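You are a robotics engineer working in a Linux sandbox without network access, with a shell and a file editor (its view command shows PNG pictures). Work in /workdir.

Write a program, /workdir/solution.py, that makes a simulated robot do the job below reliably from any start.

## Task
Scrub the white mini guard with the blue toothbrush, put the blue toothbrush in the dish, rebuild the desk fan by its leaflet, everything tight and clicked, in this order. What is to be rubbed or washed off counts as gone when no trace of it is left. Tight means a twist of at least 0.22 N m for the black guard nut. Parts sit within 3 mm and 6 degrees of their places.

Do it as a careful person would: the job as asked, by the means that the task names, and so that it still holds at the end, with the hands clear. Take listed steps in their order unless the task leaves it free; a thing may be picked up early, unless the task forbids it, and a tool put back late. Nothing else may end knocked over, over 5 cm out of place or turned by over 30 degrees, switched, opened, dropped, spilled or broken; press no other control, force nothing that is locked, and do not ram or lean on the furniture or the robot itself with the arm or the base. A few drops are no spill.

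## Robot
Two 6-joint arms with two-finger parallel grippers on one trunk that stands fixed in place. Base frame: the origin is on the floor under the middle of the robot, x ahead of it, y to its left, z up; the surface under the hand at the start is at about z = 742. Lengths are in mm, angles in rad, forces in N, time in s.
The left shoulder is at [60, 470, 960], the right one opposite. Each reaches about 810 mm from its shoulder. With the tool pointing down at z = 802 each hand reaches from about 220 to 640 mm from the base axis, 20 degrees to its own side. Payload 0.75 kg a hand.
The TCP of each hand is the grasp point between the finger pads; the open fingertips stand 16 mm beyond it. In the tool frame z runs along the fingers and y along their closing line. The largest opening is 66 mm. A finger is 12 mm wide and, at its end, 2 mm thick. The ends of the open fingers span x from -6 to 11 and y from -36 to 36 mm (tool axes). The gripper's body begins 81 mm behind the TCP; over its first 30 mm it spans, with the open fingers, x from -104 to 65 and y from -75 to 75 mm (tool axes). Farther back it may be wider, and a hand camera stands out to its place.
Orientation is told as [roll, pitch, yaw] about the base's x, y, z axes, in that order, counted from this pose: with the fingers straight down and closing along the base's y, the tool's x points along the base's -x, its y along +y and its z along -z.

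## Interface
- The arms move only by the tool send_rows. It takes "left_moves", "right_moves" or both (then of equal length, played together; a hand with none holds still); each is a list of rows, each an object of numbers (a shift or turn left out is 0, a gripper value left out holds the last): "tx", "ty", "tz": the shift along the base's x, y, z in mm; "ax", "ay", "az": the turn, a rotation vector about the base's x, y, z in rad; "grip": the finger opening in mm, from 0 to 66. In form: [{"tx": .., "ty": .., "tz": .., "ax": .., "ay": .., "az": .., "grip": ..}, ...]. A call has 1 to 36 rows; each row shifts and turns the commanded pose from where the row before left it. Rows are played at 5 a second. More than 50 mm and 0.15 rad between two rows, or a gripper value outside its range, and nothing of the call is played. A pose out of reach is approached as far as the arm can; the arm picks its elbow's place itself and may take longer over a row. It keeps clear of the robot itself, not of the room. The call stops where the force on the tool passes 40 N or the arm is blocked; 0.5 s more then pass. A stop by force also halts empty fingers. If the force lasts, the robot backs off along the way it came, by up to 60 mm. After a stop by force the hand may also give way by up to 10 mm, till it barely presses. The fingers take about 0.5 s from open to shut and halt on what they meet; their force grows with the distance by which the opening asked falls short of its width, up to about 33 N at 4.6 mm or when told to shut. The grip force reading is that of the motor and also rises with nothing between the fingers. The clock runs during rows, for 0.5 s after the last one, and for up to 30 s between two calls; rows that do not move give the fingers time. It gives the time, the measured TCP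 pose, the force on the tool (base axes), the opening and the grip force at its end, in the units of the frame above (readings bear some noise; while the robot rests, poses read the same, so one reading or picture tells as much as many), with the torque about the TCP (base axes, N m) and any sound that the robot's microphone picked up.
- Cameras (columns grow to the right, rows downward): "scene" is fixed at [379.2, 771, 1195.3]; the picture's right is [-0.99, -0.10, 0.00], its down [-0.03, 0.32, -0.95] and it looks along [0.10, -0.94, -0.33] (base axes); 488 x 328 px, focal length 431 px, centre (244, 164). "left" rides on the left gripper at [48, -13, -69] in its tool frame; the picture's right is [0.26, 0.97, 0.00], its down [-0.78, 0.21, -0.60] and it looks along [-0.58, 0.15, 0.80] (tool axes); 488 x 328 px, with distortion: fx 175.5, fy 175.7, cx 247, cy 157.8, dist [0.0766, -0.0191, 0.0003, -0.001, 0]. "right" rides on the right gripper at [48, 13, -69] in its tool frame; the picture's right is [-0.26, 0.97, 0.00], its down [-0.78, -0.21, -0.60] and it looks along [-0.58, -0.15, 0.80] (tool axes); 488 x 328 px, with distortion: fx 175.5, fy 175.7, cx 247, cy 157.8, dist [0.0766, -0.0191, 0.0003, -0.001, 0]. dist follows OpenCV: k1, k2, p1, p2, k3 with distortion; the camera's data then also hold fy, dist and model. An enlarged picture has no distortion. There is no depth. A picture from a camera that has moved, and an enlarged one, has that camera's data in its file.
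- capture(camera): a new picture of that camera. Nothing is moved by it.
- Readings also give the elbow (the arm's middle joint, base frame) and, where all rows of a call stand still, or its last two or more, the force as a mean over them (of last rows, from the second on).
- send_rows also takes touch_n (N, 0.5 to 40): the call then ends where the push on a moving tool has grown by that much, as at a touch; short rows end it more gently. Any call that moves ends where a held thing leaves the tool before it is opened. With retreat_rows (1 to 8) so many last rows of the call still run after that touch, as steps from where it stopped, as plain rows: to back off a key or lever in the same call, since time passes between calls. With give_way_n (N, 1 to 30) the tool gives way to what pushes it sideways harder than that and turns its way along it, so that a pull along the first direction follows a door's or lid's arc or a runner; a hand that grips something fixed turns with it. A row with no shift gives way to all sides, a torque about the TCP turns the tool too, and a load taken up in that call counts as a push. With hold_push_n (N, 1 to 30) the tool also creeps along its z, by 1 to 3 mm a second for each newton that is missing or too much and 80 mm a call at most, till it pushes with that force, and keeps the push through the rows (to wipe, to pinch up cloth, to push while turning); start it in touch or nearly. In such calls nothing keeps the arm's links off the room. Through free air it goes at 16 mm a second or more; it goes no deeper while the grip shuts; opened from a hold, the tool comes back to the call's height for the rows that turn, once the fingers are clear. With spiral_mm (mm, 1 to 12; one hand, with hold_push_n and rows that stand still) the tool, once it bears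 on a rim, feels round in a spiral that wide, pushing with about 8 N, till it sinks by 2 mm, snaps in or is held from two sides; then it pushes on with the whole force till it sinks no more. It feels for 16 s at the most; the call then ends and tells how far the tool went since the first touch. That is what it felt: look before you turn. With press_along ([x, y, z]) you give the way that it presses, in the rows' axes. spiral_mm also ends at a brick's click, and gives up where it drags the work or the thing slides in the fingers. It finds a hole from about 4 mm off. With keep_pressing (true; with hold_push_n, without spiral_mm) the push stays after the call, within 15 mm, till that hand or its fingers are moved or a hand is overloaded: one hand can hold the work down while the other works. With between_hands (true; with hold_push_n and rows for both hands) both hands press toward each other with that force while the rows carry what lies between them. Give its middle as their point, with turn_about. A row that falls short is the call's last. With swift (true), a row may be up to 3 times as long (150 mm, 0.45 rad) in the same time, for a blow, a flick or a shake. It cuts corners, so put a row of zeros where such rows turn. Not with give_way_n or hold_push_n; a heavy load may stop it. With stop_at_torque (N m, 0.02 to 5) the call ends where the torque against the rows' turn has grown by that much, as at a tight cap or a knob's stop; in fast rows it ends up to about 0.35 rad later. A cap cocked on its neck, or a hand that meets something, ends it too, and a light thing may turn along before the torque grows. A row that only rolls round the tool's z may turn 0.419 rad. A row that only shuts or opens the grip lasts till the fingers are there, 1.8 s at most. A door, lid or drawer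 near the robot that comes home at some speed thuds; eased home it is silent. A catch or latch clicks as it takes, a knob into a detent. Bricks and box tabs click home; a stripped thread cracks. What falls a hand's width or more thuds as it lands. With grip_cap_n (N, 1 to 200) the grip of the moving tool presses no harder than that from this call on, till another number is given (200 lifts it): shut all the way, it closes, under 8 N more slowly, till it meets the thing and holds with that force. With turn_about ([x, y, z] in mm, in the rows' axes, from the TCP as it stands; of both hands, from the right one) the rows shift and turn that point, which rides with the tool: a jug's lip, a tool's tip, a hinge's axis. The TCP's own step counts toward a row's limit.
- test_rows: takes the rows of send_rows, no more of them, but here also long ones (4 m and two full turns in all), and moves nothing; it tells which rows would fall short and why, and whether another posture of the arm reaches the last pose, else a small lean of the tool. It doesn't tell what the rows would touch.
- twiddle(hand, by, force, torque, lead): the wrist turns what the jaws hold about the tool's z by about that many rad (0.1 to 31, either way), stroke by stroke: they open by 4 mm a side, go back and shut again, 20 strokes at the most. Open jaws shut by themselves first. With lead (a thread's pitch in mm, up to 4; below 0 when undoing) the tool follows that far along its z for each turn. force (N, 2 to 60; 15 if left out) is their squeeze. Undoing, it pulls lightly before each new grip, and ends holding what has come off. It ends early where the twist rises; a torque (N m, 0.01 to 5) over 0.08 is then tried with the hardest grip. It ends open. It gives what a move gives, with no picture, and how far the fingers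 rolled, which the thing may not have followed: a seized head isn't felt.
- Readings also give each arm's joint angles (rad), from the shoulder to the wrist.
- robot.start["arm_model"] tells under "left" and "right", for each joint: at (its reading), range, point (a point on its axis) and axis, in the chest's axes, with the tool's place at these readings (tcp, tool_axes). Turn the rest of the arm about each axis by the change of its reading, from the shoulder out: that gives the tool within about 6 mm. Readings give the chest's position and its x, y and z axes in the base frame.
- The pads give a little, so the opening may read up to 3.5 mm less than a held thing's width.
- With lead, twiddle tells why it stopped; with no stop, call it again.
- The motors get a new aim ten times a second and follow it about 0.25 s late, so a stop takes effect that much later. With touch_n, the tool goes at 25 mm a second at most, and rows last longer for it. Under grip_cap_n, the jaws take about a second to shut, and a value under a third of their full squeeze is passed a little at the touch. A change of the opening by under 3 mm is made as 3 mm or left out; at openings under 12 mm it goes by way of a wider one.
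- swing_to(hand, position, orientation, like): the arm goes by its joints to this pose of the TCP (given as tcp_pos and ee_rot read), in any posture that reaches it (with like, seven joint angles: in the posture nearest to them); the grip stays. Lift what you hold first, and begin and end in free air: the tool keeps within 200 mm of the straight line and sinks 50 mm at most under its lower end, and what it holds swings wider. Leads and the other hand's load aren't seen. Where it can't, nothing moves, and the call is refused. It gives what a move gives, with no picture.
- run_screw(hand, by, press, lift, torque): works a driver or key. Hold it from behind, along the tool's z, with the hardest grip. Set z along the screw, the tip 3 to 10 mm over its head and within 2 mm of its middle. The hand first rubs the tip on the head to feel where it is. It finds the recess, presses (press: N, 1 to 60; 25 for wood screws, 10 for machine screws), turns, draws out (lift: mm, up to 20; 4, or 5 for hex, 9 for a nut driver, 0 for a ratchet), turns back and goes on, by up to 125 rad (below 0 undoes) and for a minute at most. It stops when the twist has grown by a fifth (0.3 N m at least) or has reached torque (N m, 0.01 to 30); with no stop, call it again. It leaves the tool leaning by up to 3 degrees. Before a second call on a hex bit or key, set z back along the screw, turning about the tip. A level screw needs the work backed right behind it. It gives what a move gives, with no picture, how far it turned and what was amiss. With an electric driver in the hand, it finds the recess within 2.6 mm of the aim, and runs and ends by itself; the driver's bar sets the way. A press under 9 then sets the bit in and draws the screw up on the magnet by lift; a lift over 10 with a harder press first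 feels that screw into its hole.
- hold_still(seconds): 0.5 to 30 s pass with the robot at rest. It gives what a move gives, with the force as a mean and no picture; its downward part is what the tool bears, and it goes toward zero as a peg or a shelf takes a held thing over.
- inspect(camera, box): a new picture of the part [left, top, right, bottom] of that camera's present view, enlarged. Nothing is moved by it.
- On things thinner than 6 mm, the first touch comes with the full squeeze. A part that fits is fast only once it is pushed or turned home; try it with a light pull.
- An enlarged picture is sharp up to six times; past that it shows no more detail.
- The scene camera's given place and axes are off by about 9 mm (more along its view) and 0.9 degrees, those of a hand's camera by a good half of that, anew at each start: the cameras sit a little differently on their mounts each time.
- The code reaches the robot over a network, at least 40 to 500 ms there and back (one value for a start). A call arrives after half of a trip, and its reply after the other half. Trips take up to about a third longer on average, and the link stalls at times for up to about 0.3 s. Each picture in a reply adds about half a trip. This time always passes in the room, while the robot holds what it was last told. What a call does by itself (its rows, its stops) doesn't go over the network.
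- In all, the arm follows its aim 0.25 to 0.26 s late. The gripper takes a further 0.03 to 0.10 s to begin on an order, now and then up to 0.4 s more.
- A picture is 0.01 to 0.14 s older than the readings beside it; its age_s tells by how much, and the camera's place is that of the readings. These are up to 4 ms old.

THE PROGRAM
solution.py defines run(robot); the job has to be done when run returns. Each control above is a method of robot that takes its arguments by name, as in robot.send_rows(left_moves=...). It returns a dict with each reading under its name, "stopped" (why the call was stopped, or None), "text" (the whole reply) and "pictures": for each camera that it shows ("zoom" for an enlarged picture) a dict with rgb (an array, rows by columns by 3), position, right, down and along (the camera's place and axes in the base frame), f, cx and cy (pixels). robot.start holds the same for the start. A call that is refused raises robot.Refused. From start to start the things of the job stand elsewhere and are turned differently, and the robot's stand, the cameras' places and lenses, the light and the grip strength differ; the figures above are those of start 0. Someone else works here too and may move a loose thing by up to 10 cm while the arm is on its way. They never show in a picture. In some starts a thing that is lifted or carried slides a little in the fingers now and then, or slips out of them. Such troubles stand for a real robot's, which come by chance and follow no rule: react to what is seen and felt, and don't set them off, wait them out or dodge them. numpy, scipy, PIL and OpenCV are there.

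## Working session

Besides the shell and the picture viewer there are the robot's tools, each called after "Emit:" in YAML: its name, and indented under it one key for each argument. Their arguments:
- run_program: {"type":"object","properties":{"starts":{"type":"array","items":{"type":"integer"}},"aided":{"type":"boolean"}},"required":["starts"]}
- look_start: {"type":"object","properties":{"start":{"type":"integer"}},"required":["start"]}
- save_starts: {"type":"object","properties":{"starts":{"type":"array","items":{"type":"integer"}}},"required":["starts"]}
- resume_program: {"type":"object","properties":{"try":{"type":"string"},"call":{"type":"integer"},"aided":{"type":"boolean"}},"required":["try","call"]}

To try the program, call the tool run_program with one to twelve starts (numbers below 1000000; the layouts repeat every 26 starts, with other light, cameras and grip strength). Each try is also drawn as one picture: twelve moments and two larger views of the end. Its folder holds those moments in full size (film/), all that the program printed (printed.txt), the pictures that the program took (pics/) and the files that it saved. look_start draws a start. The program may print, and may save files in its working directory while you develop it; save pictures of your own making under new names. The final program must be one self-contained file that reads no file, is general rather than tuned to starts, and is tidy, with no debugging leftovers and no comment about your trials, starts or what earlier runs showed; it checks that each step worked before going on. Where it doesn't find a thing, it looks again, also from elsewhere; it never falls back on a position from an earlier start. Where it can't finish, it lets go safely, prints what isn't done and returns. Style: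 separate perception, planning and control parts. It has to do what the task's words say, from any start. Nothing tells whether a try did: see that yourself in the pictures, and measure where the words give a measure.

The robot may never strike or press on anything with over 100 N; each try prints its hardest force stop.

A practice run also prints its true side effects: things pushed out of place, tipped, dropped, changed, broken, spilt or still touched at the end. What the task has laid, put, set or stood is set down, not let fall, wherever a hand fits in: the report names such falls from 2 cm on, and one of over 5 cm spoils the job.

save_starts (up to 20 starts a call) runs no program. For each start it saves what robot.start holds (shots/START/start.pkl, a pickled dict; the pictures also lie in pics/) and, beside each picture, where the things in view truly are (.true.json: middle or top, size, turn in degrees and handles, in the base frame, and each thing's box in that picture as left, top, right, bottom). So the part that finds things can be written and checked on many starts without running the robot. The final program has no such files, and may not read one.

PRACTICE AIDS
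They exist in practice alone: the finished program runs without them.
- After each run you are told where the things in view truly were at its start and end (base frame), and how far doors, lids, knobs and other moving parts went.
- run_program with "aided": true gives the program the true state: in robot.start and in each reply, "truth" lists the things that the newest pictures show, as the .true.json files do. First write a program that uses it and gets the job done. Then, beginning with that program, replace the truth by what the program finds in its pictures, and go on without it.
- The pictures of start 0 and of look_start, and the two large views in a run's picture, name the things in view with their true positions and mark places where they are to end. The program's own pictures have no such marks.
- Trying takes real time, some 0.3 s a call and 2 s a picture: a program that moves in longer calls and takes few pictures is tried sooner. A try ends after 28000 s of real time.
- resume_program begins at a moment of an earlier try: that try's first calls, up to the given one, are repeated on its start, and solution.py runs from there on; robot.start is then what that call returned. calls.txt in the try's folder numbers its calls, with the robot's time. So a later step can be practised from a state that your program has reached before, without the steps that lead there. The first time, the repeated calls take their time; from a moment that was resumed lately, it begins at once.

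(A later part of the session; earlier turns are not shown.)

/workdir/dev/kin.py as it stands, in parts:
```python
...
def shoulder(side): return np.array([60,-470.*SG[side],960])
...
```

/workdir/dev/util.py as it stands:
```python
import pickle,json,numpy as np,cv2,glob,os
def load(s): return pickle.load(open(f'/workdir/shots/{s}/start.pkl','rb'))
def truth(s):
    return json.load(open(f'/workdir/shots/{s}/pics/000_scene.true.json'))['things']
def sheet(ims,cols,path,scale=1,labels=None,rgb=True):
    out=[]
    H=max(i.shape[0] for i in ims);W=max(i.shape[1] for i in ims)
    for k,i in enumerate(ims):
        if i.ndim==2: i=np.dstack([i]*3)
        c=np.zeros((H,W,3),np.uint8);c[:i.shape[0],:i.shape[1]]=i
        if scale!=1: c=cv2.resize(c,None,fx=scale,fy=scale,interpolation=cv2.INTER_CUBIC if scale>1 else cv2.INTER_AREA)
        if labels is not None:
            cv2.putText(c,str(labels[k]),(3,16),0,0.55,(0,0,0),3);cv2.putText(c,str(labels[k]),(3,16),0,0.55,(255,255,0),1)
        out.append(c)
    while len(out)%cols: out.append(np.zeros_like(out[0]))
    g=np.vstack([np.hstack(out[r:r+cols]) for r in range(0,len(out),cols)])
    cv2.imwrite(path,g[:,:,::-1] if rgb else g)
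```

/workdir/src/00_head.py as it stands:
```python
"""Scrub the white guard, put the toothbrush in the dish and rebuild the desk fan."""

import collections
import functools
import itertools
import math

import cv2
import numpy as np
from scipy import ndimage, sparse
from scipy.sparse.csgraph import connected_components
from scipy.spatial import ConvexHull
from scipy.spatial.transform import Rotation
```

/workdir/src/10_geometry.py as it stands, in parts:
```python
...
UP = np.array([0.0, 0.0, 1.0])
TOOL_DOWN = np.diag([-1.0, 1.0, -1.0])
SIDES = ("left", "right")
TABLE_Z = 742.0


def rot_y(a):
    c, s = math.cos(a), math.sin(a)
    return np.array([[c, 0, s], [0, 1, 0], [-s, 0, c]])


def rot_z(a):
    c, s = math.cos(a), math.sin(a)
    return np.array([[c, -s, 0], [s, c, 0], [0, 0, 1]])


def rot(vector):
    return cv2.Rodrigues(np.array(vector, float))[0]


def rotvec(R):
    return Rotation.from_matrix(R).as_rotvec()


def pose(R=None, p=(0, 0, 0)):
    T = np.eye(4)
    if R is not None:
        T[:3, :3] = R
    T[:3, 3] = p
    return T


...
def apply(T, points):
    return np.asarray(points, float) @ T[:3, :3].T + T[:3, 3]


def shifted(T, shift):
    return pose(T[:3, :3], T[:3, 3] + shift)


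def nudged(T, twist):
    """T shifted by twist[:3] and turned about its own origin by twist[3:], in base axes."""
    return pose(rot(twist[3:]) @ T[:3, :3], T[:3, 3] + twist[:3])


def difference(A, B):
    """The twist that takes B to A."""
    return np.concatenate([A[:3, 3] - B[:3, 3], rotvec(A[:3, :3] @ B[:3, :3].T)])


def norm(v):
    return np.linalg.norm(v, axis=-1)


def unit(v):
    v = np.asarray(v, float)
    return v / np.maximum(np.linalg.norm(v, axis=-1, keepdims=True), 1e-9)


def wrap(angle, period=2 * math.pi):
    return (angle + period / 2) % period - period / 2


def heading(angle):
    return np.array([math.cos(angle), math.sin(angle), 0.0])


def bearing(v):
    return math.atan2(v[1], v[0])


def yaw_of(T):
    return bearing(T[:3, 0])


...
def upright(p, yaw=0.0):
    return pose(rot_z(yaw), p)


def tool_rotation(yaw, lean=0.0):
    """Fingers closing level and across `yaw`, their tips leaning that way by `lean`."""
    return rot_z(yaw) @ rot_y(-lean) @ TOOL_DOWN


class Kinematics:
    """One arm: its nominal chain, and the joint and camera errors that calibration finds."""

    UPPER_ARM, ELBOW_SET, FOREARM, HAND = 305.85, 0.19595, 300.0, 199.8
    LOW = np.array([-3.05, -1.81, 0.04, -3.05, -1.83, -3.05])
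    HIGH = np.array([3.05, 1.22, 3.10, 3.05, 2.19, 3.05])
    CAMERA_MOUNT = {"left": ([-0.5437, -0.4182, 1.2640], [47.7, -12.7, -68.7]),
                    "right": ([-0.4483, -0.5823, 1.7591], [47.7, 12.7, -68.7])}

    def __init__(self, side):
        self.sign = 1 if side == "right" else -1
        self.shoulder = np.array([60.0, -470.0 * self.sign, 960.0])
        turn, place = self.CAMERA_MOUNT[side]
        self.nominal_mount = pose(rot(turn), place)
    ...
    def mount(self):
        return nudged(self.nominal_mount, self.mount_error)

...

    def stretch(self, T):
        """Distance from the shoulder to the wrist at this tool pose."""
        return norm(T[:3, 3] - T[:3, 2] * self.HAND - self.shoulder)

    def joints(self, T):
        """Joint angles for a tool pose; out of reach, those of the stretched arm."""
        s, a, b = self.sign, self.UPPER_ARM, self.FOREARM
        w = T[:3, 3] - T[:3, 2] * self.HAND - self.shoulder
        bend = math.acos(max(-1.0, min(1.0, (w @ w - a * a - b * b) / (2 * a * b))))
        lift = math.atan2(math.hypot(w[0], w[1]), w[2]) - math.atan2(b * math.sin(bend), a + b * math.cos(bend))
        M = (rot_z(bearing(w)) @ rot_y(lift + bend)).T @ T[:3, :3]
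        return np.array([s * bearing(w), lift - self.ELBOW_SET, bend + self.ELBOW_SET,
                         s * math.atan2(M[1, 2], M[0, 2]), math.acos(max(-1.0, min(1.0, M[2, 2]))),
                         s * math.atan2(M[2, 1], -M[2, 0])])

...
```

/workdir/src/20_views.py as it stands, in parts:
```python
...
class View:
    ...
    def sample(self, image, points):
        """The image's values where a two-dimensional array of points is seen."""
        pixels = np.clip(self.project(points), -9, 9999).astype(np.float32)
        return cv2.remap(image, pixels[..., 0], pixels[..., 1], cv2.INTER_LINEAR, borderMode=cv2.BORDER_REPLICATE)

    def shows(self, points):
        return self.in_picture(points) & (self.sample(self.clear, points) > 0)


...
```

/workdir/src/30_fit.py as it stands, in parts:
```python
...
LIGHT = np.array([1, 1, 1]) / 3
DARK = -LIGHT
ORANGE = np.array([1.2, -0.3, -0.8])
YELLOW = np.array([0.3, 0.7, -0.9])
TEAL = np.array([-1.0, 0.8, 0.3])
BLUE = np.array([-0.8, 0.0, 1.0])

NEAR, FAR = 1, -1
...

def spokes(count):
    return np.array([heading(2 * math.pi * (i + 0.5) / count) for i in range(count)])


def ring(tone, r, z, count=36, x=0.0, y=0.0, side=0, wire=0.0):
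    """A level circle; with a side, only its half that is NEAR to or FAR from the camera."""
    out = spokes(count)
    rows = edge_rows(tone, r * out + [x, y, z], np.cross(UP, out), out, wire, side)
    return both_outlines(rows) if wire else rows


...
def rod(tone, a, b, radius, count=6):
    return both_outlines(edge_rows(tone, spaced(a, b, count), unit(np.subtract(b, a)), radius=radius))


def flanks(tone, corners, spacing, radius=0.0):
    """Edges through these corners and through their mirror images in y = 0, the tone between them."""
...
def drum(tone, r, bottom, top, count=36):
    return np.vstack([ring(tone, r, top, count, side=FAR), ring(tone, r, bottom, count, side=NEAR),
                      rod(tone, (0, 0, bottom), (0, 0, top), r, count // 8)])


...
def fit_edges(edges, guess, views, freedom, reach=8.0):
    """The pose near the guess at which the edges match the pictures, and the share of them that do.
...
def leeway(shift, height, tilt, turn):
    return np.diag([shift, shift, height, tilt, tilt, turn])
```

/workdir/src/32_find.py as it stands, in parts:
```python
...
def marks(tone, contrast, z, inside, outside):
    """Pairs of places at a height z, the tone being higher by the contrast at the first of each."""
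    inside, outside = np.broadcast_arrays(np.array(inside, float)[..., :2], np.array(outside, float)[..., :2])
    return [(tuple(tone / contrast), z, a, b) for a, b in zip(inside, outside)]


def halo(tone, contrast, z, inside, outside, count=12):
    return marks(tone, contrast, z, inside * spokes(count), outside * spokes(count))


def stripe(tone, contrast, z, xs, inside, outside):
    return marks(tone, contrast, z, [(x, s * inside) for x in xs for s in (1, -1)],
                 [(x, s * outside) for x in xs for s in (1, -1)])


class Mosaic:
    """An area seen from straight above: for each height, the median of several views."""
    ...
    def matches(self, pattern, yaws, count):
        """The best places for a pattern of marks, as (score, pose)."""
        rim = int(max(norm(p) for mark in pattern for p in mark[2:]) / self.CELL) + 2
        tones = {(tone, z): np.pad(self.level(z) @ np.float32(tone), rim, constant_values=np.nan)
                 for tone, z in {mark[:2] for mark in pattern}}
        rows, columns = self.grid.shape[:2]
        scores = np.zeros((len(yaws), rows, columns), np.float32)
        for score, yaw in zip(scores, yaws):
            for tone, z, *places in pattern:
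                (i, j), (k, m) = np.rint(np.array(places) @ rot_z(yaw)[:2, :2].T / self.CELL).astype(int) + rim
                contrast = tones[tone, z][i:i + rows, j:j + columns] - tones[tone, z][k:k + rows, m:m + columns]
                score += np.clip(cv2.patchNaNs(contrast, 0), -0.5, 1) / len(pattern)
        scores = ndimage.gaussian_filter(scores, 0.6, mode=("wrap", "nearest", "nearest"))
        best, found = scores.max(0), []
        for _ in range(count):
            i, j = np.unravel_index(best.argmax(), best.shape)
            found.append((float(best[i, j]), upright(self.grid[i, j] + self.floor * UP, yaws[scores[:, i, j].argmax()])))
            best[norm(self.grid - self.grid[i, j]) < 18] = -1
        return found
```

View /workdir/v/a.png

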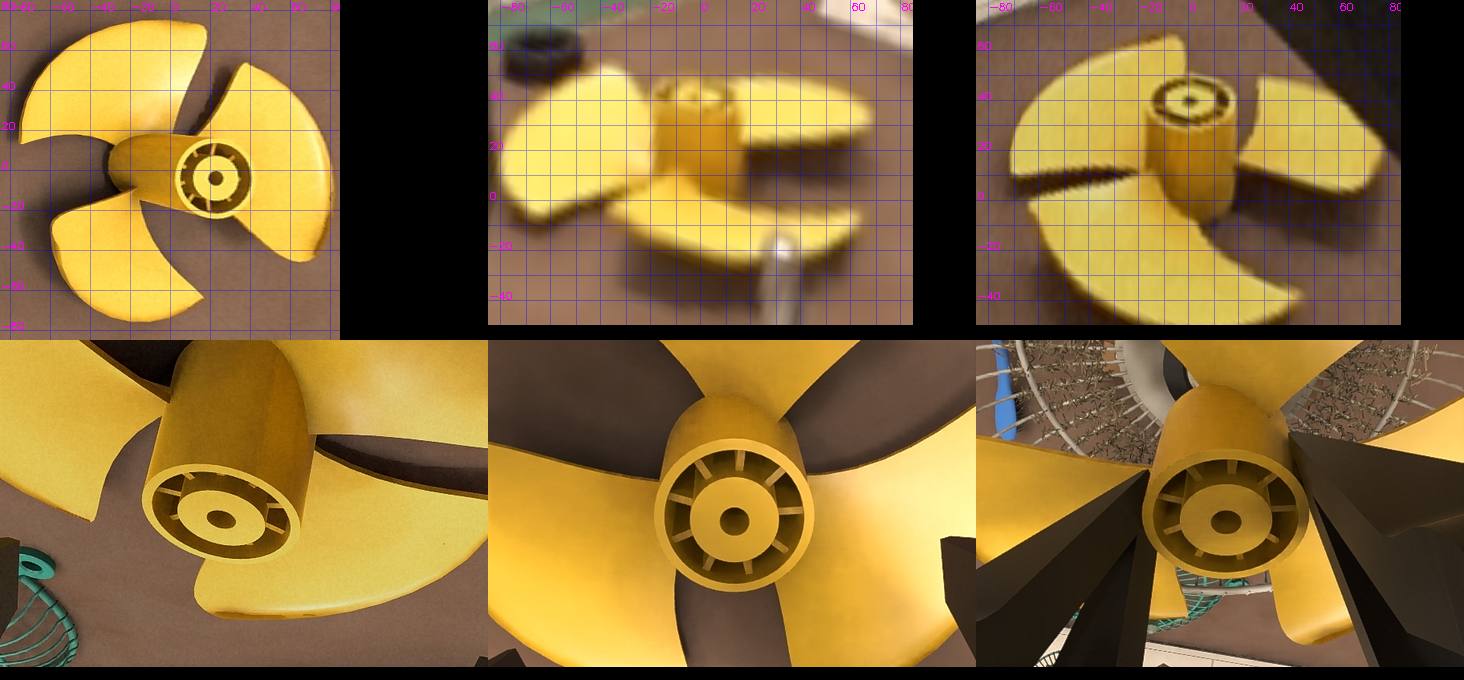

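```bash
cd /workdir && grep -n "hold(" runs/022_start14/solution.py runs/016_start14/solution.py runs/019_start14/solution.py | cut -c1-230
python3 - <<'E'
s=open('src/30_fit.py').read()
s=s.replace("DARK = -LIGHT\n","DARK = -LIGHT\nBLACK = np.array([-1.3, -0.2, 0.8])\nGREY = np.array([-1.0, 0.0, 1.0])\nRED = np.array([1.0, -1.0, 0.0])\n")
open('src/30_fit.py','w').write(s)
s=open('src/32_find.py').read()
s=s.replace('''count):
        """The best places for a pattern of marks, as (score, pose)."""''','''count, allowed):
        """The best of the allowed places for a pattern of marks, as (score, pose)."""''').replace("best, found = scores.max(0), []","best, found = np.where(allowed(self.grid), scores.max(0), -1), []")
open('src/32_find.py','w').write(s)
s=open('src/00_head.py').read()
s=s.replace("import functools","import dataclasses\nimport functools")
open('src/00_head.py','w').write(s)
E
cat > src/12_solids.py <<'E'
def solid(bottom, top, x=0.0, y=0.0, half=(0, 0), r=0.0, hole=-1e6):
    """An upright prism: a rectangle of these half sizes grown by r, hollow out to `hole`."""
    return [x, y, 0.0, *half, hole, r, bottom, top]


def block(xs, ys, top):
    return solid(-50, top, sum(xs) / 2, sum(ys) / 2, ((xs[1] - xs[0]) / 2, (ys[1] - ys[0]) / 2))


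def placed(solids, T):
    """Upright prisms that hold these solids once they are moved by T."""
    out = np.array(solids, float)
    half_height, slant = (out[:, 8] - out[:, 7]) / 2, norm(T[2, :2])
    middle = apply(T, np.column_stack([out[:, :2], out[:, 7] + half_height]))
    rise = abs(T[2, 2]) * half_height + out[:, 3:5] @ np.abs(T[2, :2]) + slant * out[:, 6]
    out[:, :2], out[:, 2], out[:, 7], out[:, 8] = middle[:, :2], yaw_of(T), middle[:, 2] - rise, middle[:, 2] + rise
    return out


def outline(solids):
    """Points round the top and bottom of each solid."""
    points = []
    for x, y, _, half_x, half_y, _, r, bottom, top in solids:
        out = spokes(4 * math.ceil(0.8 + r / 16))
        points += [np.sign(out) * [half_x, half_y, 0] + r * out + [x, y, z] for z in (bottom, top)]
    return np.vstack(points)


def gaps(points, solids):
    """For each solid, its distance from the nearest of the points; negative if one is inside."""
    x, y, yaw, half_x, half_y, hole, r, bottom, top = solids.T
    dx, dy, z = points[:, :1] - x, points[:, 1:2] - y, points[:, 2:]

    def corner(a, b):
        return np.where((a > 0) & (b > 0), np.sqrt(a * a + b * b), np.maximum(a, b))

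    core = corner(np.abs(dx * np.cos(yaw) + dy * np.sin(yaw)) - half_x, np.abs(dy * np.cos(yaw) - dx * np.sin(yaw)) - half_y)
    return corner(np.maximum(core - r, hole - core), np.maximum(bottom - z, z - top)).min(0)


E
python3 - <<'E'
s=open('src/30_fit.py').read()
sp='''def spokes(count):
    return np.array([heading(2 * math.pi * (i + 0.5) / count) for i in range(count)])


'''
open('src/30_fit.py','w').write(s.replace(sp,''))
s=open('src/10_geometry.py').read()
s=s.replace("def bearing(v):",sp+"def bearing(v):").replace('''class Kinematics:''','''def pinch(point, lean, yaw=0.0, depth=0.0):
    """The tool pose whose fingertips reach `depth` beyond the point."""
    return pose(tool_rotation(yaw, lean), point) @ pose(p=[-2.5, 0, depth - 16])


def backed(T, distance):
    """A tool pose drawn back along its fingers."""
    return shifted(T, -distance * T[:3, 2])


def raised(T, height):
    return shifted(T, height * UP)


def between(A, B, step, turn_step):
    """Evenly spaced poses from just after A to B."""
    d = difference(B, A)
    n = max(1, math.ceil(norm(d[:3]) / step), math.ceil(norm(d[3:]) / turn_step))
    return [nudged(A, d * (i + 1) / n) for i in range(n)]


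class Kinematics:''').replace('''    def stretch(self, T):
        """Distance from the shoulder to the wrist at this tool pose."""
        return norm(T[:3, 3] - T[:3, 2] * self.HAND - self.shoulder)
''','''    def wrist(self, T):
        """The wrist's place at this tool pose, from the shoulder."""
        return T[:3, 3] - T[:3, 2] * self.HAND - self.shoulder
''').replace("w = T[:3, 3] - T[:3, 2] * self.HAND - self.shoulder\n        bend","w = self.wrist(T)\n        bend").replace('TABLE_Z = 742.0','TABLE_Z = 742.0\nBOTH = (1, -1)')
open('src/10_geometry.py','w').write(s)
E
cat > src/35_parts.py <<'E'
# ======================================================================
# Perception: the parts, each with its origin under its middle
# ======================================================================

Grasp = collections.namedtuple("Grasp", "tool cost")


@dataclasses.dataclass(eq=False)
class Part:
    name: str
    radius: float
    height: float
    period: float           # the turn after which it looks the same; 0 if it is round
    pattern: list           # marks by which it is found
    edges: np.ndarray       # edges by which it is measured
    solids: list
    grasps: tuple = ()
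    width: float = 0.0      # the fingers' opening when they hold it
    opening: float = 0.0    # their opening when they come and go


def round_grasps(z, depth, leans, yaws=(0.0,)):
    return tuple(Grasp(pinch([0, 0, z], lean, yaw, depth), 3 * lean ** 2) for lean in leans for yaw in yaws)


MOTOR_TOP, TAB_TOP, PIN_REACH = 94.5, 38.0, 113.0

MOTOR = Part(
    "motor", 80, 144, 2 * math.pi,
    halo(LIGHT, 0.6, 95, 36, 48, 16) + stripe(LIGHT, 0.5, 38, (62, 70, 78), 3, 22),
    np.vstack([ring(LIGHT, 41.4, MOTOR_TOP, 60, side=FAR), ring(LIGHT, 41.4, MOTOR_TOP, 32, side=NEAR),
               rod(DARK, (0, 0, MOTOR_TOP + 21), (0, 0, MOTOR_TOP + 30), 3, 4)]
              + [rod(DARK, (27 * s, 0, MOTOR_TOP + 1), (27 * s, 0, MOTOR_TOP + 6), 2.5, 2) for s in BOTH]
              + [ring(LIGHT, 2.6, 11.5, 6, 46 * s, 46 * t) for s in BOTH for t in BOTH]),
    [solid(0, 12, half=(59, 59)), solid(0, 50, half=(24, 58)), solid(0, MOTOR_TOP, r=42),
     solid(22, 58, x=60, half=(20, 14)), solid(9, 42, x=87, r=14), solid(90, 114, r=12), solid(114, 144, r=3),
     solid(90, 103, half=(27, 0), r=2.5)])

WHITE_GUARD = Part(
    "white mini guard", 122, 38, math.pi,
    halo(LIGHT, 0.5, 3, 31, 44, 10) + halo(LIGHT, 0.4, 3, 19, 5, 6) + stripe(LIGHT, 0.4, 38, (-119, -108, 108, 119), 5, 17),
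    np.vstack([ring(LIGHT, 37.1, 2, 48), ring(LIGHT, 100, 36, 48, wire=2.1), ring(LIGHT, 74, 6, 24, wire=1.3)]
              + [flanks(LIGHT, [(x, 9, TAB_TOP), (x + 15, 9, TAB_TOP)], 3) for x in (103, -118)]
              + [rod(DARK, (PIN_REACH * s, 0, TAB_TOP), (PIN_REACH * s, 0, 46), 3, 4) for s in BOTH]
              + [ring(DARK, 3.4, 2, 8, 27 * s) for s in BOTH]),
    [solid(0, 3, r=37), solid(3, 7, r=75), solid(6, 20, r=93, hole=78), solid(16, 38, r=102, hole=94)]
    + [solid(33, TAB_TOP, 111 * s, half=(11, 9)) for s in BOTH] + [solid(TAB_TOP, 54, PIN_REACH * s, r=3) for s in BOTH],
    tuple(Grasp(pose(rot_z(math.pi * k / 8)) @ pose(rot_y(0.43), [100, 0, 36]) @ pinch([0, 0, 0], lean, s * math.pi / 2, 20),
                8 * lean ** 2) for k in (1, 3, 5, 7) for s in BOTH for lean in (0, 0.25, 0.5)),
    width=2.1, opening=26)

TEAL_GUARD = Part(
    "teal front guard", 122, 46, math.pi,
    halo(TEAL, 0.4, 3, 100, 109, 16) + stripe(TEAL, 0.5, 3, (-118, -109, 109, 118), 4, 17),
    np.vstack([ring(-TEAL, 14.3, 46, 30), ring(TEAL, 100.3, 2, 48, wire=2.5), ring(TEAL, 74, 25, 16, wire=1.4)]
              + [ring(tone, r, z, 16, PIN_REACH * s, side=side) for s in BOTH
                 for tone, r, z, side in ((TEAL, 9, 4, FAR), (TEAL, 9, 0, NEAR), (-TEAL, 4.1, 4, NEAR))]),
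    [solid(0, 12, r=103), solid(10, 22, r=94), solid(20, 28, r=78), solid(26, 33, r=48), solid(32, 46, r=19)]
    + [solid(0, 4, PIN_REACH * s, r=9) for s in BOTH],
    round_grasps(41, 3.5, (0, 0.3, 0.45, 0.6, 0.7, 0.8, 0.9), np.arange(12) * math.pi / 12), width=36, opening=58)

IMPELLER = Part(
    "yellow impeller", 24, 40, 0,
    halo(YELLOW, 0.4, 20, 66, 84, 24) + halo(YELLOW, 0.5, 38, 10, 100, 12),
    np.vstack([ring(LIGHT, 18, 40, 24, side=NEAR), ring(DARK, 15.8, 40), ring(LIGHT, 10.1, 40, 24), ring(DARK, 3.3, 40, 12)]),
    [solid(0, 40, r=18), solid(1, 22, r=76)],
    round_grasps(33, 6, (0, 0.2, 0.4, 0.55, 0.7, 0.8, 0.9)), width=34.3, opening=56)

NUT = Part(
    "black guard nut", 24, 14, 0,
    halo(DARK, 0.4, 11, 16, 28) + halo(GREY, 0.22, 11, 17, 27),
    drum(BLACK, 20.8, 0, 14, 48), [solid(0, 14, r=21)],
    round_grasps(9, 3, (0, 0.2, 0.35, 0.5, 0.62, 0.75)), width=40.6, opening=58)

CAP = Part(
    "orange rim cap", 12, 16, 0,
    halo(ORANGE, 0.7, 11, 4, 18) + halo(RED, 0.22, 11, 5, 18),
    drum(ORANGE, 7.9, 0, 15), [solid(0, 16, r=8)],
    round_grasps(10, 3, (0, 0.2, 0.35, 0.5, 0.62, 0.75)), width=14.8, opening=28)

HANDLE_GRASP = Grasp(pinch([-46, 0, 20.5], 0.75), 0.0)
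HEAD_GRASP = Grasp(pinch([82, 0, 9], 0.2, math.pi), 0.0)
BRISTLE_TIP = np.array([94.0, 0.0, 3.0])

BRUSH = Part(
    "blue toothbrush", 98, 28, 2 * math.pi,
    stripe(BLUE, 0.9, 20, (-80, -60, -40, -20, 0), 3, 14) + stripe(BLUE, 0.9, 11, (45, 68, 84), 1.5, 14)
    + marks(BLUE, 0.8, 20, [(-82, 0), (84, 0), (-42, 5), (-42, -5)], [(-106, 0), (108, 0), (42, 6), (42, -6)]),
    np.vstack([flanks(BLUE, [(-93, 1.6, 23.5), (-80, 4.7, 24), (-68, 6.2, 24)], 3, 1.5),
               flanks(BLUE, [(-68, 6.2, 24), (-54, 7, 24), (-31, 6.2, 24), (-8, 7, 24), (12, 5, 24), (24, 3.7, 21),
                             (38, 3.3, 15), (56, 3.4, 14)], 6, 2.5),
               flanks(BLUE, [(56, 3.4, 14), (68, 5.8, 14), (86, 6.2, 14), (91, 4.7, 14), (93, 2.2, 14)], 3, 2)]),
    [solid(20, 28, x, half=(6, 0), r=6) for x in (-83, -59, -35, -11, 13)]
    + [solid(12, 23, 35, half=(6, 0), r=4), solid(11, 17, 55, half=(6, 0), r=4), solid(3, 17, 80, half=(9, 0), r=6)],
    (HANDLE_GRASP,), width=11.5, opening=26)

DISH = Part(
    "dish", 116, 13, math.pi,
    stripe(LIGHT, 0.4, 3, (-90, -45, 0, 45, 90), 17, 35)
    + marks(LIGHT, 0.4, 3, [(99 * s, 10 * t) for s in BOTH for t in BOTH], [(119 * s, 10 * t) for s in BOTH for t in BOTH]),
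    np.vstack([rod(LIGHT, (-100, 28 * s, 12), (100, 28 * s, 12), 1.3, 12) for s in BOTH]
              + [rod(LIGHT, (111 * s, -20, 12), (111 * s, 20, 12), 1.3, 5) for s in BOTH]),
    [solid(0, 3, half=(110, 27)), solid(0, 13, half=(100, 17), r=13, hole=7)])

BRUSH_REST = [solid(0, 6, -26, half=(47, 13)), solid(0, 19, -66, half=(4, 13)), solid(0, 19, 10, half=(4, 13))]

# The leaflets and the other jobs' gear stand round the mat; both are given from the motor.
MAT = np.array([[-170.0, -185.0], [350.0, 420.0]])
SURROUNDINGS = [block((350, 600), (-115, 320), 80), block((380, 600), (-115, 320), 320),
                block((-170, 600), (430, 900), 32), solid(0, 100, 120, 467, r=36), solid(0, 150, 120, 467, r=10),
                block((-60, 600), (570, 900), 105), block((190, 600), (445, 900), 80), block((220, 600), (445, 900), 280),
                block((-10, 600), (-900, -210), 10), block((-10, 600), (-900, -360), 80)]
ROBOT_STAND = block((-300, 200), (-700, 700), 835)


E
cat > src/38_bench.py <<'E'
# ======================================================================
# Perception: what lies where
# ======================================================================

@dataclasses.dataclass(eq=False)
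class Thing:
    part: Part
    pose: np.ndarray = None
    home: bool = False

    @property
    def middle(self):
        return apply(self.pose, 0.6 * self.part.height * UP)


class Bench:
    """The things of the job, as they were last seen."""

    AREA = np.array([[200.0, -500.0], [870.0, 480.0]])

    def __init__(self):
        self.things = [Thing(part) for part in (MOTOR, WHITE_GUARD, TEAL_GUARD, IMPELLER, BRUSH, DISH, NUT, CAP, CAP)]
        self.motor, self.white, self.teal, self.impeller, self.brush, self.dish, self.nut, *self.caps = self.things
        self.plane = np.array([0.0, 0.0, TABLE_Z])
        self.fixtures = np.array([ROBOT_STAND])

    def floor(self, p):
        return self.plane @ [p[0] - 500, p[1], 1]

    def standing(self, p, yaw=0.0):
        return upright([p[0], p[1], self.floor(p)], yaw)

    def solids(self, *without):
        return np.vstack([self.fixtures] + [placed(t.part.solids, t.pose) for t in self.things
                                            if t.pose is not None and t not in without])

    def on_mat(self, points):
        if self.motor.pose is None:
            return True
        offset = points[..., :2] - self.motor.pose[:2, 3]
        return ((offset > MAT[0]) & (offset < MAT[1])).all(-1)

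    def find(self, thing, mosaic, views, allowed):
        """Looks for a thing in a mosaic and measures it in the views; tells whether it was there."""
        part = thing.part
        twins = [t.middle for t in self.things if t.part is part and t is not thing and t.pose is not None]
        yaws = np.arange(0, part.period, 6 / part.radius) if part.period else [0.0]
        best, found = 0.25, None
        for score, guess in mosaic.matches(part.pattern, yaws, 4, allowed):
            if score > max(0.52, best) and all(norm(guess[:3, 3] - twin) > 17 for twin in twins):
                fit = fit_edges(part.edges, guess, views, leeway(4, 2, 0.005, 0.04 if part.period else 0.001), 10)
                if score ** 2 * fit.share > best:
                    best, found = score ** 2 * fit.share, fit.pose
        if found is not None:
            thing.pose = found
        return found is not None

    def take_stock(self, wide, narrow):
        """Finds the things that are still missing in the views of a survey."""
        mosaic = Mosaic(wide, *self.AREA, self.plane[2])
        for thing in self.things:
            if thing.pose is None:
                self.find(thing, mosaic, narrow, self.on_mat)
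        return [t for t in self.things if t.pose is None]

    def furnish(self):
        """Sets the table's plane and the fixed obstacles, once every thing has been found."""
        feet = np.array([t.pose[:3, 3] for t in (self.motor, self.white, self.teal, self.impeller, self.nut)])
        rows = np.vstack([np.column_stack([feet[:, :2] - [500, 0], np.ones(len(feet))]), 120 * np.eye(3)[:2]])
        self.plane = np.linalg.lstsq(rows, np.r_[feet[:, 2], 0, 0], rcond=None)[0]
        self.fixtures = np.vstack([ROBOT_STAND, placed(SURROUNDINGS, upright(self.motor.pose[:3, 3])),
                                   placed(BRUSH_REST, self.brush.pose)])


SECTORS = 8


def dustiness(view, guard):
    """For each sector of the white guard's floor, how much its picture varies along the spokes."""
    levels = []
    for k in range(SECTORS):
        angles = (k + np.linspace(0.14, 0.86, 70)) * 2 * math.pi / SECTORS
        points = apply(guard, np.arange(45, 68, 0.5)[:, None, None] * np.array([heading(a) for a in angles]) + 4 * UP)
        grey, seen = view.sample(view.log_colour, points).mean(-1), view.shows(points)
        grey = ndimage.uniform_filter(grey, 2)
        levels.append(np.abs(grey[4:] - grey[:-4])[seen[4:]].mean() if seen.mean() > 0.4 else math.nan)
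    return np.array(levels)


E
cat > src/50_plan.py <<'E'
# ======================================================================
# Planning: postures and routes
# ======================================================================

class Trouble(Exception):
    """A step did not go as planned; it may be tried again."""


REACH = 600.0
ROUTE_MARGIN = 22.0


@functools.lru_cache(maxsize=None)
def hand_points(opening):
    """Points on the gripper's surface, in the tool frame."""
    points = [(x, s * (opening / 2 + y), z) for s in BOTH
              for z, back, front, thick in ((16, -3, 8, 2), (8, -6, 10, 6), (0, -9, 13, 10), (-20, -17, 19, 16), (-44, -27, 27, 24))
              for x, y in ((back, 0), (front, 0), (back / 2, thick), (front / 2, thick))]
    points += [(s * x, y, z) for s in BOTH for x, z in ((18, -75), (30, -95)) for y in (-75, -45, -15, 15, 45, 75)]
    points += [(x, s * 24, z) for s in BOTH for x, z in ((45, -68), (65, -68), (65, -92), (-55, -92), (-85, -92), (-112, -92), (-112, -135))]
    return np.vstack([points] + [38 * spokes(6) + z * UP for z in (-130, -175, -225)])


def strain(kin, T):
    """How awkward a tool pose is for an arm; infinite if the arm can't take it."""
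    stretch = math.hypot(*kin.wrist(T))
    if stretch > REACH:
        return math.inf
    q = kin.joints(T)
    if (q < kin.LOW).any() or (q > kin.HIGH).any():
        return math.inf
    return (max(0.0, stretch - 550) / 28) ** 2 + 0.15 * (q[3] ** 2 + q[5] ** 2) + 20 * max(0.0, 0.5 - q[4]) ** 2


def crowding(points, solids, wanted=12.0):
    """A cost that grows as the points come nearer to the solids than is wanted."""
    return float(((np.maximum(0, wanted - gaps(points, solids)) / wanted) ** 3).sum()) * 12


def posture_cost(kin, T, opening, solids, floor):
    """The cost of bringing the hand to T along its fingers and of lifting it from there."""
    cost = strain(kin, T)
    if cost == math.inf or math.hypot(*kin.wrist(raised(T, 30))) > REACH:
        return math.inf
    points = apply(T, hand_points(opening))
    fingers = hand_points(opening)[:, 2] > -50
    if points[fingers, 2].min() < floor + 1 or points[~fingers, 2].min() < floor + 12 or gaps(points, solids).min() < 0.5:
        return math.inf
    return cost + crowding(np.vstack([points - back * T[:3, 2] for back in (0, 20, 45)]), solids)


def within_reach(kin, T):
    """T, drawn in level toward the shoulder if the arm is too short for it."""
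    wrist = kin.wrist(T)
    share = math.sqrt(max(0.0, (REACH + 0.5) ** 2 - wrist[2] ** 2)) / norm(wrist[:2])
    return shifted(T, wrist * [1, 1, 0] * min(0.0, share - 1))


def vertical(kin, T, z):
    """Poses from T up to the height z."""
    return [within_reach(kin, P) for P in [T] + between(T, raised(T, max(0.0, z - T[2, 3])), 10, 1)]


def sweep(kin, A, B):
    """Poses from A to B that keep a held thing level, turning the way that suits the wrist."""
    def split(T):
        M = T[:3, :3] @ TOOL_DOWN
        yaw = math.atan2(M[1, 0] - M[0, 1], M[0, 0] + M[1, 1])
        return np.r_[T[:3, 3], rotvec(rot_z(-yaw) @ M), yaw]

    def poses(turn):
        count = 2 + int(max(norm(b[:3] - a[:3]) / 14, norm(b[3:6] - a[3:6]) / 0.05, abs(turn) / 0.1))
        return [within_reach(kin, pose(rot_z(v[6]) @ rot(v[3:6]) @ TOOL_DOWN, v[:3]))
                for v in np.linspace(a, np.r_[b[:6], a[6] + turn], count)]

    a, b = split(A), split(B)
    short = wrap(b[6] - a[6])
    for turn in (short, short - math.copysign(2 * math.pi, short)):
        path = poses(turn)
        if np.abs(np.diff([kin.joints(T) for T in path], axis=0)).max() < 1.2:
            return path
    return None


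def way_out(kin, T, points, solids):
    """The pose beside T, or T itself, from which the hand can rise most freely."""
    def cost(shift):
        start = within_reach(kin, shifted(T, shift))
        path = between(T, start, 10, 1) + vertical(kin, start, TABLE_Z + 210)[1:]
        return sum(crowding(apply(P, points), solids, 9.0) for P in path) + 0.08 * norm(shift)

    if cost(np.zeros(3)) < 3:
        return T
    shifts = [np.zeros(3)] + [d * way + 3 * UP for d in (15, 35, 60, 90) for way in spokes(12)]
    return within_reach(kin, shifted(T, min(shifts, key=cost)))


def route(kin, start, goal, points, solids, floor):
    """Legs of poses that take these points of the tool from start to goal, no higher than need be."""
    ends = [way_out(kin, T, points, solids) for T in (start, goal)]
    solids = np.vstack([solids, block((0, 1500), (-1500, 1500), floor)])
    best, legs = -math.inf, None
    for z in np.arange(min(start[2, 3], goal[2, 3], 1090), 1100, 15):
        up, down = (vertical(kin, T, z) for T in ends)
        across = sweep(kin, up[-1], down[-1])
        if across is None:
            continue
        room = gaps(np.vstack([apply(T, points) for T in across]), solids).min()
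        if room > best + 1:
            best, legs = room, [[start, up[0]], up, across, down[::-1], [down[0], goal]]
        if room >= ROUTE_MARGIN:
            break
    if best < 3:
        raise Trouble("there is no free way for the hand")
    return [leg for leg in legs if norm(difference(leg[0], leg[-1]) * [1, 1, 1, 100, 100, 100]) > 0.5]


def vantage(kin, target, distance, points, solids, turn=0.0, lean=0.0):
    """A free tool pose from which the hand's camera sees the target, about as turned and leaning as asked."""
    def view_from(yaw, slant, far):
        R = tool_rotation(bearing(target - kin.shoulder) + yaw, slant)
        return pose(R, target - R @ (kin.mount[:3, 3] + far * unit([-0.13, -0.04 * kin.sign, 1])))

    def cost(choice):
        T = view_from(*choice)
        away = 12 * (choice[0] - turn) ** 2 + 25 * (choice[1] - lean) ** 2 + (choice[2] - distance) / 12
        return away + strain(kin, T) + 4 * crowding(apply(T, points), solids, 35.0)

    choice = min(itertools.product((turn, turn * 0.6, turn * 0.3), np.arange(-0.1, 1.0, 0.1),
                                   distance + np.array([0, 30, 70, 120])), key=cost)
    return within_reach(kin, view_from(*choice))


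# ======================================================================
# Planning: which hand takes what, how, and by way of where
# ======================================================================

Leg = collections.namedtuple("Leg", "cost side grasp start end")


def alike(part, T):
    """The poses in which a part lies just as it does at T."""
    return [T @ pose(rot_z(turn)) for turn in np.arange(0, 2 * math.pi - 0.01, part.period or math.pi / 12)]


class Planner:
    FERRY_COST = 7.0

    def __init__(self, bench, kins):
        self.bench, self.kins = bench, kins

    def holds(self, part, T, solids):
        """For each hand and grasp that can hold a part lying at T: the least cost, and the pose that has it."""
        found, poses, floor = {}, alike(part, T), self.bench.floor(T[:3, 3])
        for side, kin in self.kins.items():
            for index, grasp in enumerate(part.grasps):
                costs = [posture_cost(kin, P @ grasp.tool, part.opening, solids, floor) for P in poses]
                if min(costs) < math.inf:
                    found[side, index] = (min(costs) + grasp.cost / 2, poses[int(np.argmin(costs))])
        return found

    @staticmethod
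    def best_leg(part, taking, leaving):
        legs = [Leg(taking[key][0] + leaving[key][0], key[0], part.grasps[key[1]], taking[key][1], leaving[key][1])
                for key in taking if key in leaving]
        return min(legs, key=lambda leg: leg.cost, default=Leg(math.inf, None, None, None, None))

    def spots(self, part, solids):
        """Free places on the mat for a part, well apart, each with its cost."""
        corner, points, found = self.bench.motor.pose[:2, 3] + MAT + [[35, 20], [-110, -20]], outline(part.solids), []
        for yaw in np.arange(0, part.period or 0.1, math.pi / 6):
            poses = [self.bench.standing(p, yaw) for p in itertools.product(*(np.arange(a, b, 16) for a, b in corner.T))]
            room = np.array([gaps(apply(T, points), solids).min() for T in poses])
            chosen = []
            for i in np.argsort(-room):
                if room[i] > 9 and all(norm(poses[i][:2, 3] - T[:2, 3]) > 45 for T, _ in chosen):
                    chosen.append((poses[i], 25 / room[i]))
            found += chosen
        return found

    def by_way_of_mat(self, thing, seat, solids, later):
        """The best leg to a place on the mat, costed with the leg that goes on from there among `later` solids."""
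        part = thing.part
        taking, seating = self.holds(part, thing.pose, solids), self.holds(part, seat, later)
        best = self.best_leg(part, {}, {})
        for spot, cost in self.spots(part, later):
            cost += self.best_leg(part, self.holds(part, spot, later), seating).cost + self.FERRY_COST
            if cost < best.cost:
                leg = self.best_leg(part, taking, self.holds(part, spot, solids))
                best = min(best, leg._replace(cost=leg.cost + cost), key=lambda leg: leg.cost)
        return best

    def next_leg(self, thing, seat):
        """The next carry that brings a thing toward its seat, and whether it ends there."""
        part, solids = thing.part, self.bench.solids(thing)
        direct = self.best_leg(part, self.holds(part, thing.pose, solids), self.holds(part, seat, solids))
        if direct.cost > self.FERRY_COST + 3:
            ferry = self.by_way_of_mat(thing, seat, solids, solids)
            if ferry.cost < direct.cost:
                return ferry, False
        if direct.cost == math.inf:
            raise Trouble(f"no hand can bring the {part.name} to its place")
        return direct, True

    def clearing_leg(self, thing, seat, cover):
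        """A carry that takes a thing out from where `cover` will overhang it; None if it can stay."""
        solids = self.bench.solids(thing)
        later = np.vstack([solids, cover])
        now, then = (min((cost for cost, _ in self.holds(thing.part, thing.pose, s).values()), default=math.inf)
                     for s in (solids, later))
        above = apply(thing.pose, np.outer(np.arange(0, 200, 10), UP))
        if then < now + 3 and gaps(above, cover).min() > thing.part.radius + 20:
            return None
        leg = self.by_way_of_mat(thing, seat, solids, later)
        return leg if leg.cost < math.inf else None

    def stroke(self, side, held, sector):
        """Tool poses at the two ends of a brush stroke along the spokes of a sector of the white guard."""
        kin, guard, solids = self.kins[side], self.bench.white.pose, self.bench.solids(self.bench.brush)
        ends = apply(guard, np.outer([43, 67], spokes(SECTORS)[sector]) + 2 * UP)
        handle = outline(BRUSH.solids[:-1])
        hand = apply(held, hand_points(BRUSH.width))

        def brush_poses(choice):
            R = rot_z(bearing(kin.shoulder - guard[:3, 3]) + choice[0]) @ rot_y(choice[1])
            return [pose(R, end - R @ BRISTLE_TIP) for end in ends]

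        def cost(choice):
            return sum(strain(kin, T @ held) + crowding(apply(raised(T, 4), handle), solids, 9.0)
                       + crowding(apply(raised(T, 6), hand), solids, 9.0) + 6 * (choice[1] - 0.25) ** 2
                       for T in brush_poses(choice))

        choice = min(itertools.product(np.arange(-1.5, 1.6, 0.25), np.arange(0.2, 0.62, 0.05)), key=cost)
        return cost(choice), [T @ held for T in brush_poses(choice)]


E
sed -i 's/LOW = np.array(\[-3.05, -1.81, 0.04, -3.05, -1.83, -3.05\])/LOW = np.array([-3.05, -1.81, 0.04, -3.0, 0.2, -3.0])/; s/HIGH = np.array(\[3.05, 1.22, 3.10, 3.05, 2.19, 3.05\])/HIGH = np.array([3.05, 1.22, 3.05, 3.0, 2.15, 3.0])/' src/10_geometry.py
cd dev; python3 -c "
from util import *
m=load(0)['arm_model']['right'];print([j['range'] for j in m['joints']] if 'joints' in m else m)"
```

```text
runs/022_start14/solution.py:14:    grip(R,60);line(R,shifted(R.pose,[0,0,80]));goto(R,hold(.5,0,[300,-350,980],0))
runs/022_start14/solution.py:15:    I=upright([626,34,743]);goto(L,hold(-.66,.66,apply(I,[0,0,32]),-70),grip=66);I=see(L,IMP,I,40,35,tab,'imp')
runs/022_start14/solution.py:16:    pick(L,hold(-.66,.66,apply(I,[0,0,33]),7),56,800);put(L,hold(-1,.66,[370,30,776],7),56,830);goto(L,hold(-1,0,[300,350,980],0))
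runs/022_start14/solution.py:17:    I=upright([370,30,743]);goto(R,hold(1,.1,apply(I,[0,0,32]),-60),grip=66);I=see(R,IMP,I,40,35,tab,'imp')
runs/022_start14/solution.py:18:    pick(R,hold(1,.1,apply(I,[0,0,33]),7),56,800)
runs/022_start14/solution.py:19:    g=hold(.6,.1,[0,0,33],7);T=shifted(M@g,[0,0,55]);goto(R,T);settle(R,T);g=inverse(see(R,IMP,R.pose@inverse(g),40,35,hand,'held'))@R.pose
runs/022_start14/solution.py:26:    I=upright([678.5,-207.2,744.65],math.radians(90.3));g=inverse(I)@hold(.4,.6,apply(I,[0,0,40]),4)
runs/016_start14/solution.py:7:    g=hold(0,.45,[0,-100,36],9)
runs/016_start14/solution.py:8:    pick(R,hold(.1,.2,[407,-118.3,751],5),30);put(R,hold(.1,.2,[530,-70,751],5),30)
runs/019_start14/solution.py:9:        g=pose(rot_z(math.radians(ang)))@pose(rot_y(sl),[100,0,36])@hold(math.pi/2,.1,[0,0,0],deep)
runs/019_start14/solution.py:15:    pick(L,hold(-.47,.45,[646.5,173.6,750],3.5),60);link.robot.note(name='nut');capture(link,L)
runs/019_start14/solution.py:16:    put(L,hold(-1,.45,[330,0,750],3.5),60,850);print(thing(link,'black guard nut'))
runs/019_start14/solution.py:17:    goto(L,hold(-1,0,[300,350,980],0))
runs/019_start14/solution.py:18:    T=hold(1.05,0,[330,0,750],5);goto(R,shifted(T,[0,0,70]),grip=66);link.call('hold_still',seconds=.5);v=zoom(link,R,np.array([330,0,750]),35)
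runs/019_start14/solution.py:20:    pick(R,hold(1.05,0,f.pose[:3,3]+[0,0,7],4),60,800);capture(link,R)
runs/019_start14/solution.py:21:    T=hold(.6,0,M[:3,3]+[0,0,19.5+7],4);goto(R,shifted(T,[0,0,40]));print(settle(R,shifted(T,[0,0,40])));zoom(link,R,apply(M,[0,0,50]),35)
{'at': [0.89012, 0.18902, 0.0, 1.34408, 0.00035, 1.62193, 0.8861], 'range': [[-3.05433, 3.05433], [-1.81514, 1.22173], [0.0, 0.0], [0.03491, 3.10669], [-3.05433, 3.05433], [-1.8326, 2.19911], [-3.05433, 3.05433]], 'point': [[60.0, -470.0, -48.1], [60.0, -470.0, 0.0], [60.0, -470.0, 0.0], [132.3, -380.8, 283.5], [258.1, -225.4, 291.0], [321.0, -147.8, 294.8], [320.0, -148.8, 190.1]], 'axis': [[0.0, 0.0, 1.0], [-0.7771, 0.6294, 0.0], [0.0, 0.0, 0.0], [-0.7771, 0.6294, 0.0], [0.6289, 0.7765, 0.0378], [-0.7771, 0.6294, 0.0004], [-0.0087, -0.0101, -0.9999]], 'slides': [False, False, False, False, False, False, False], 'tcp': [319.3, -149.8, 95.1], 'tool_axes': [[-1.0, -0.0031, 0.0079], [-0.0032, 0.9999, -0.0101], [-0.0079, -0.0101, -0.9999]]}
```

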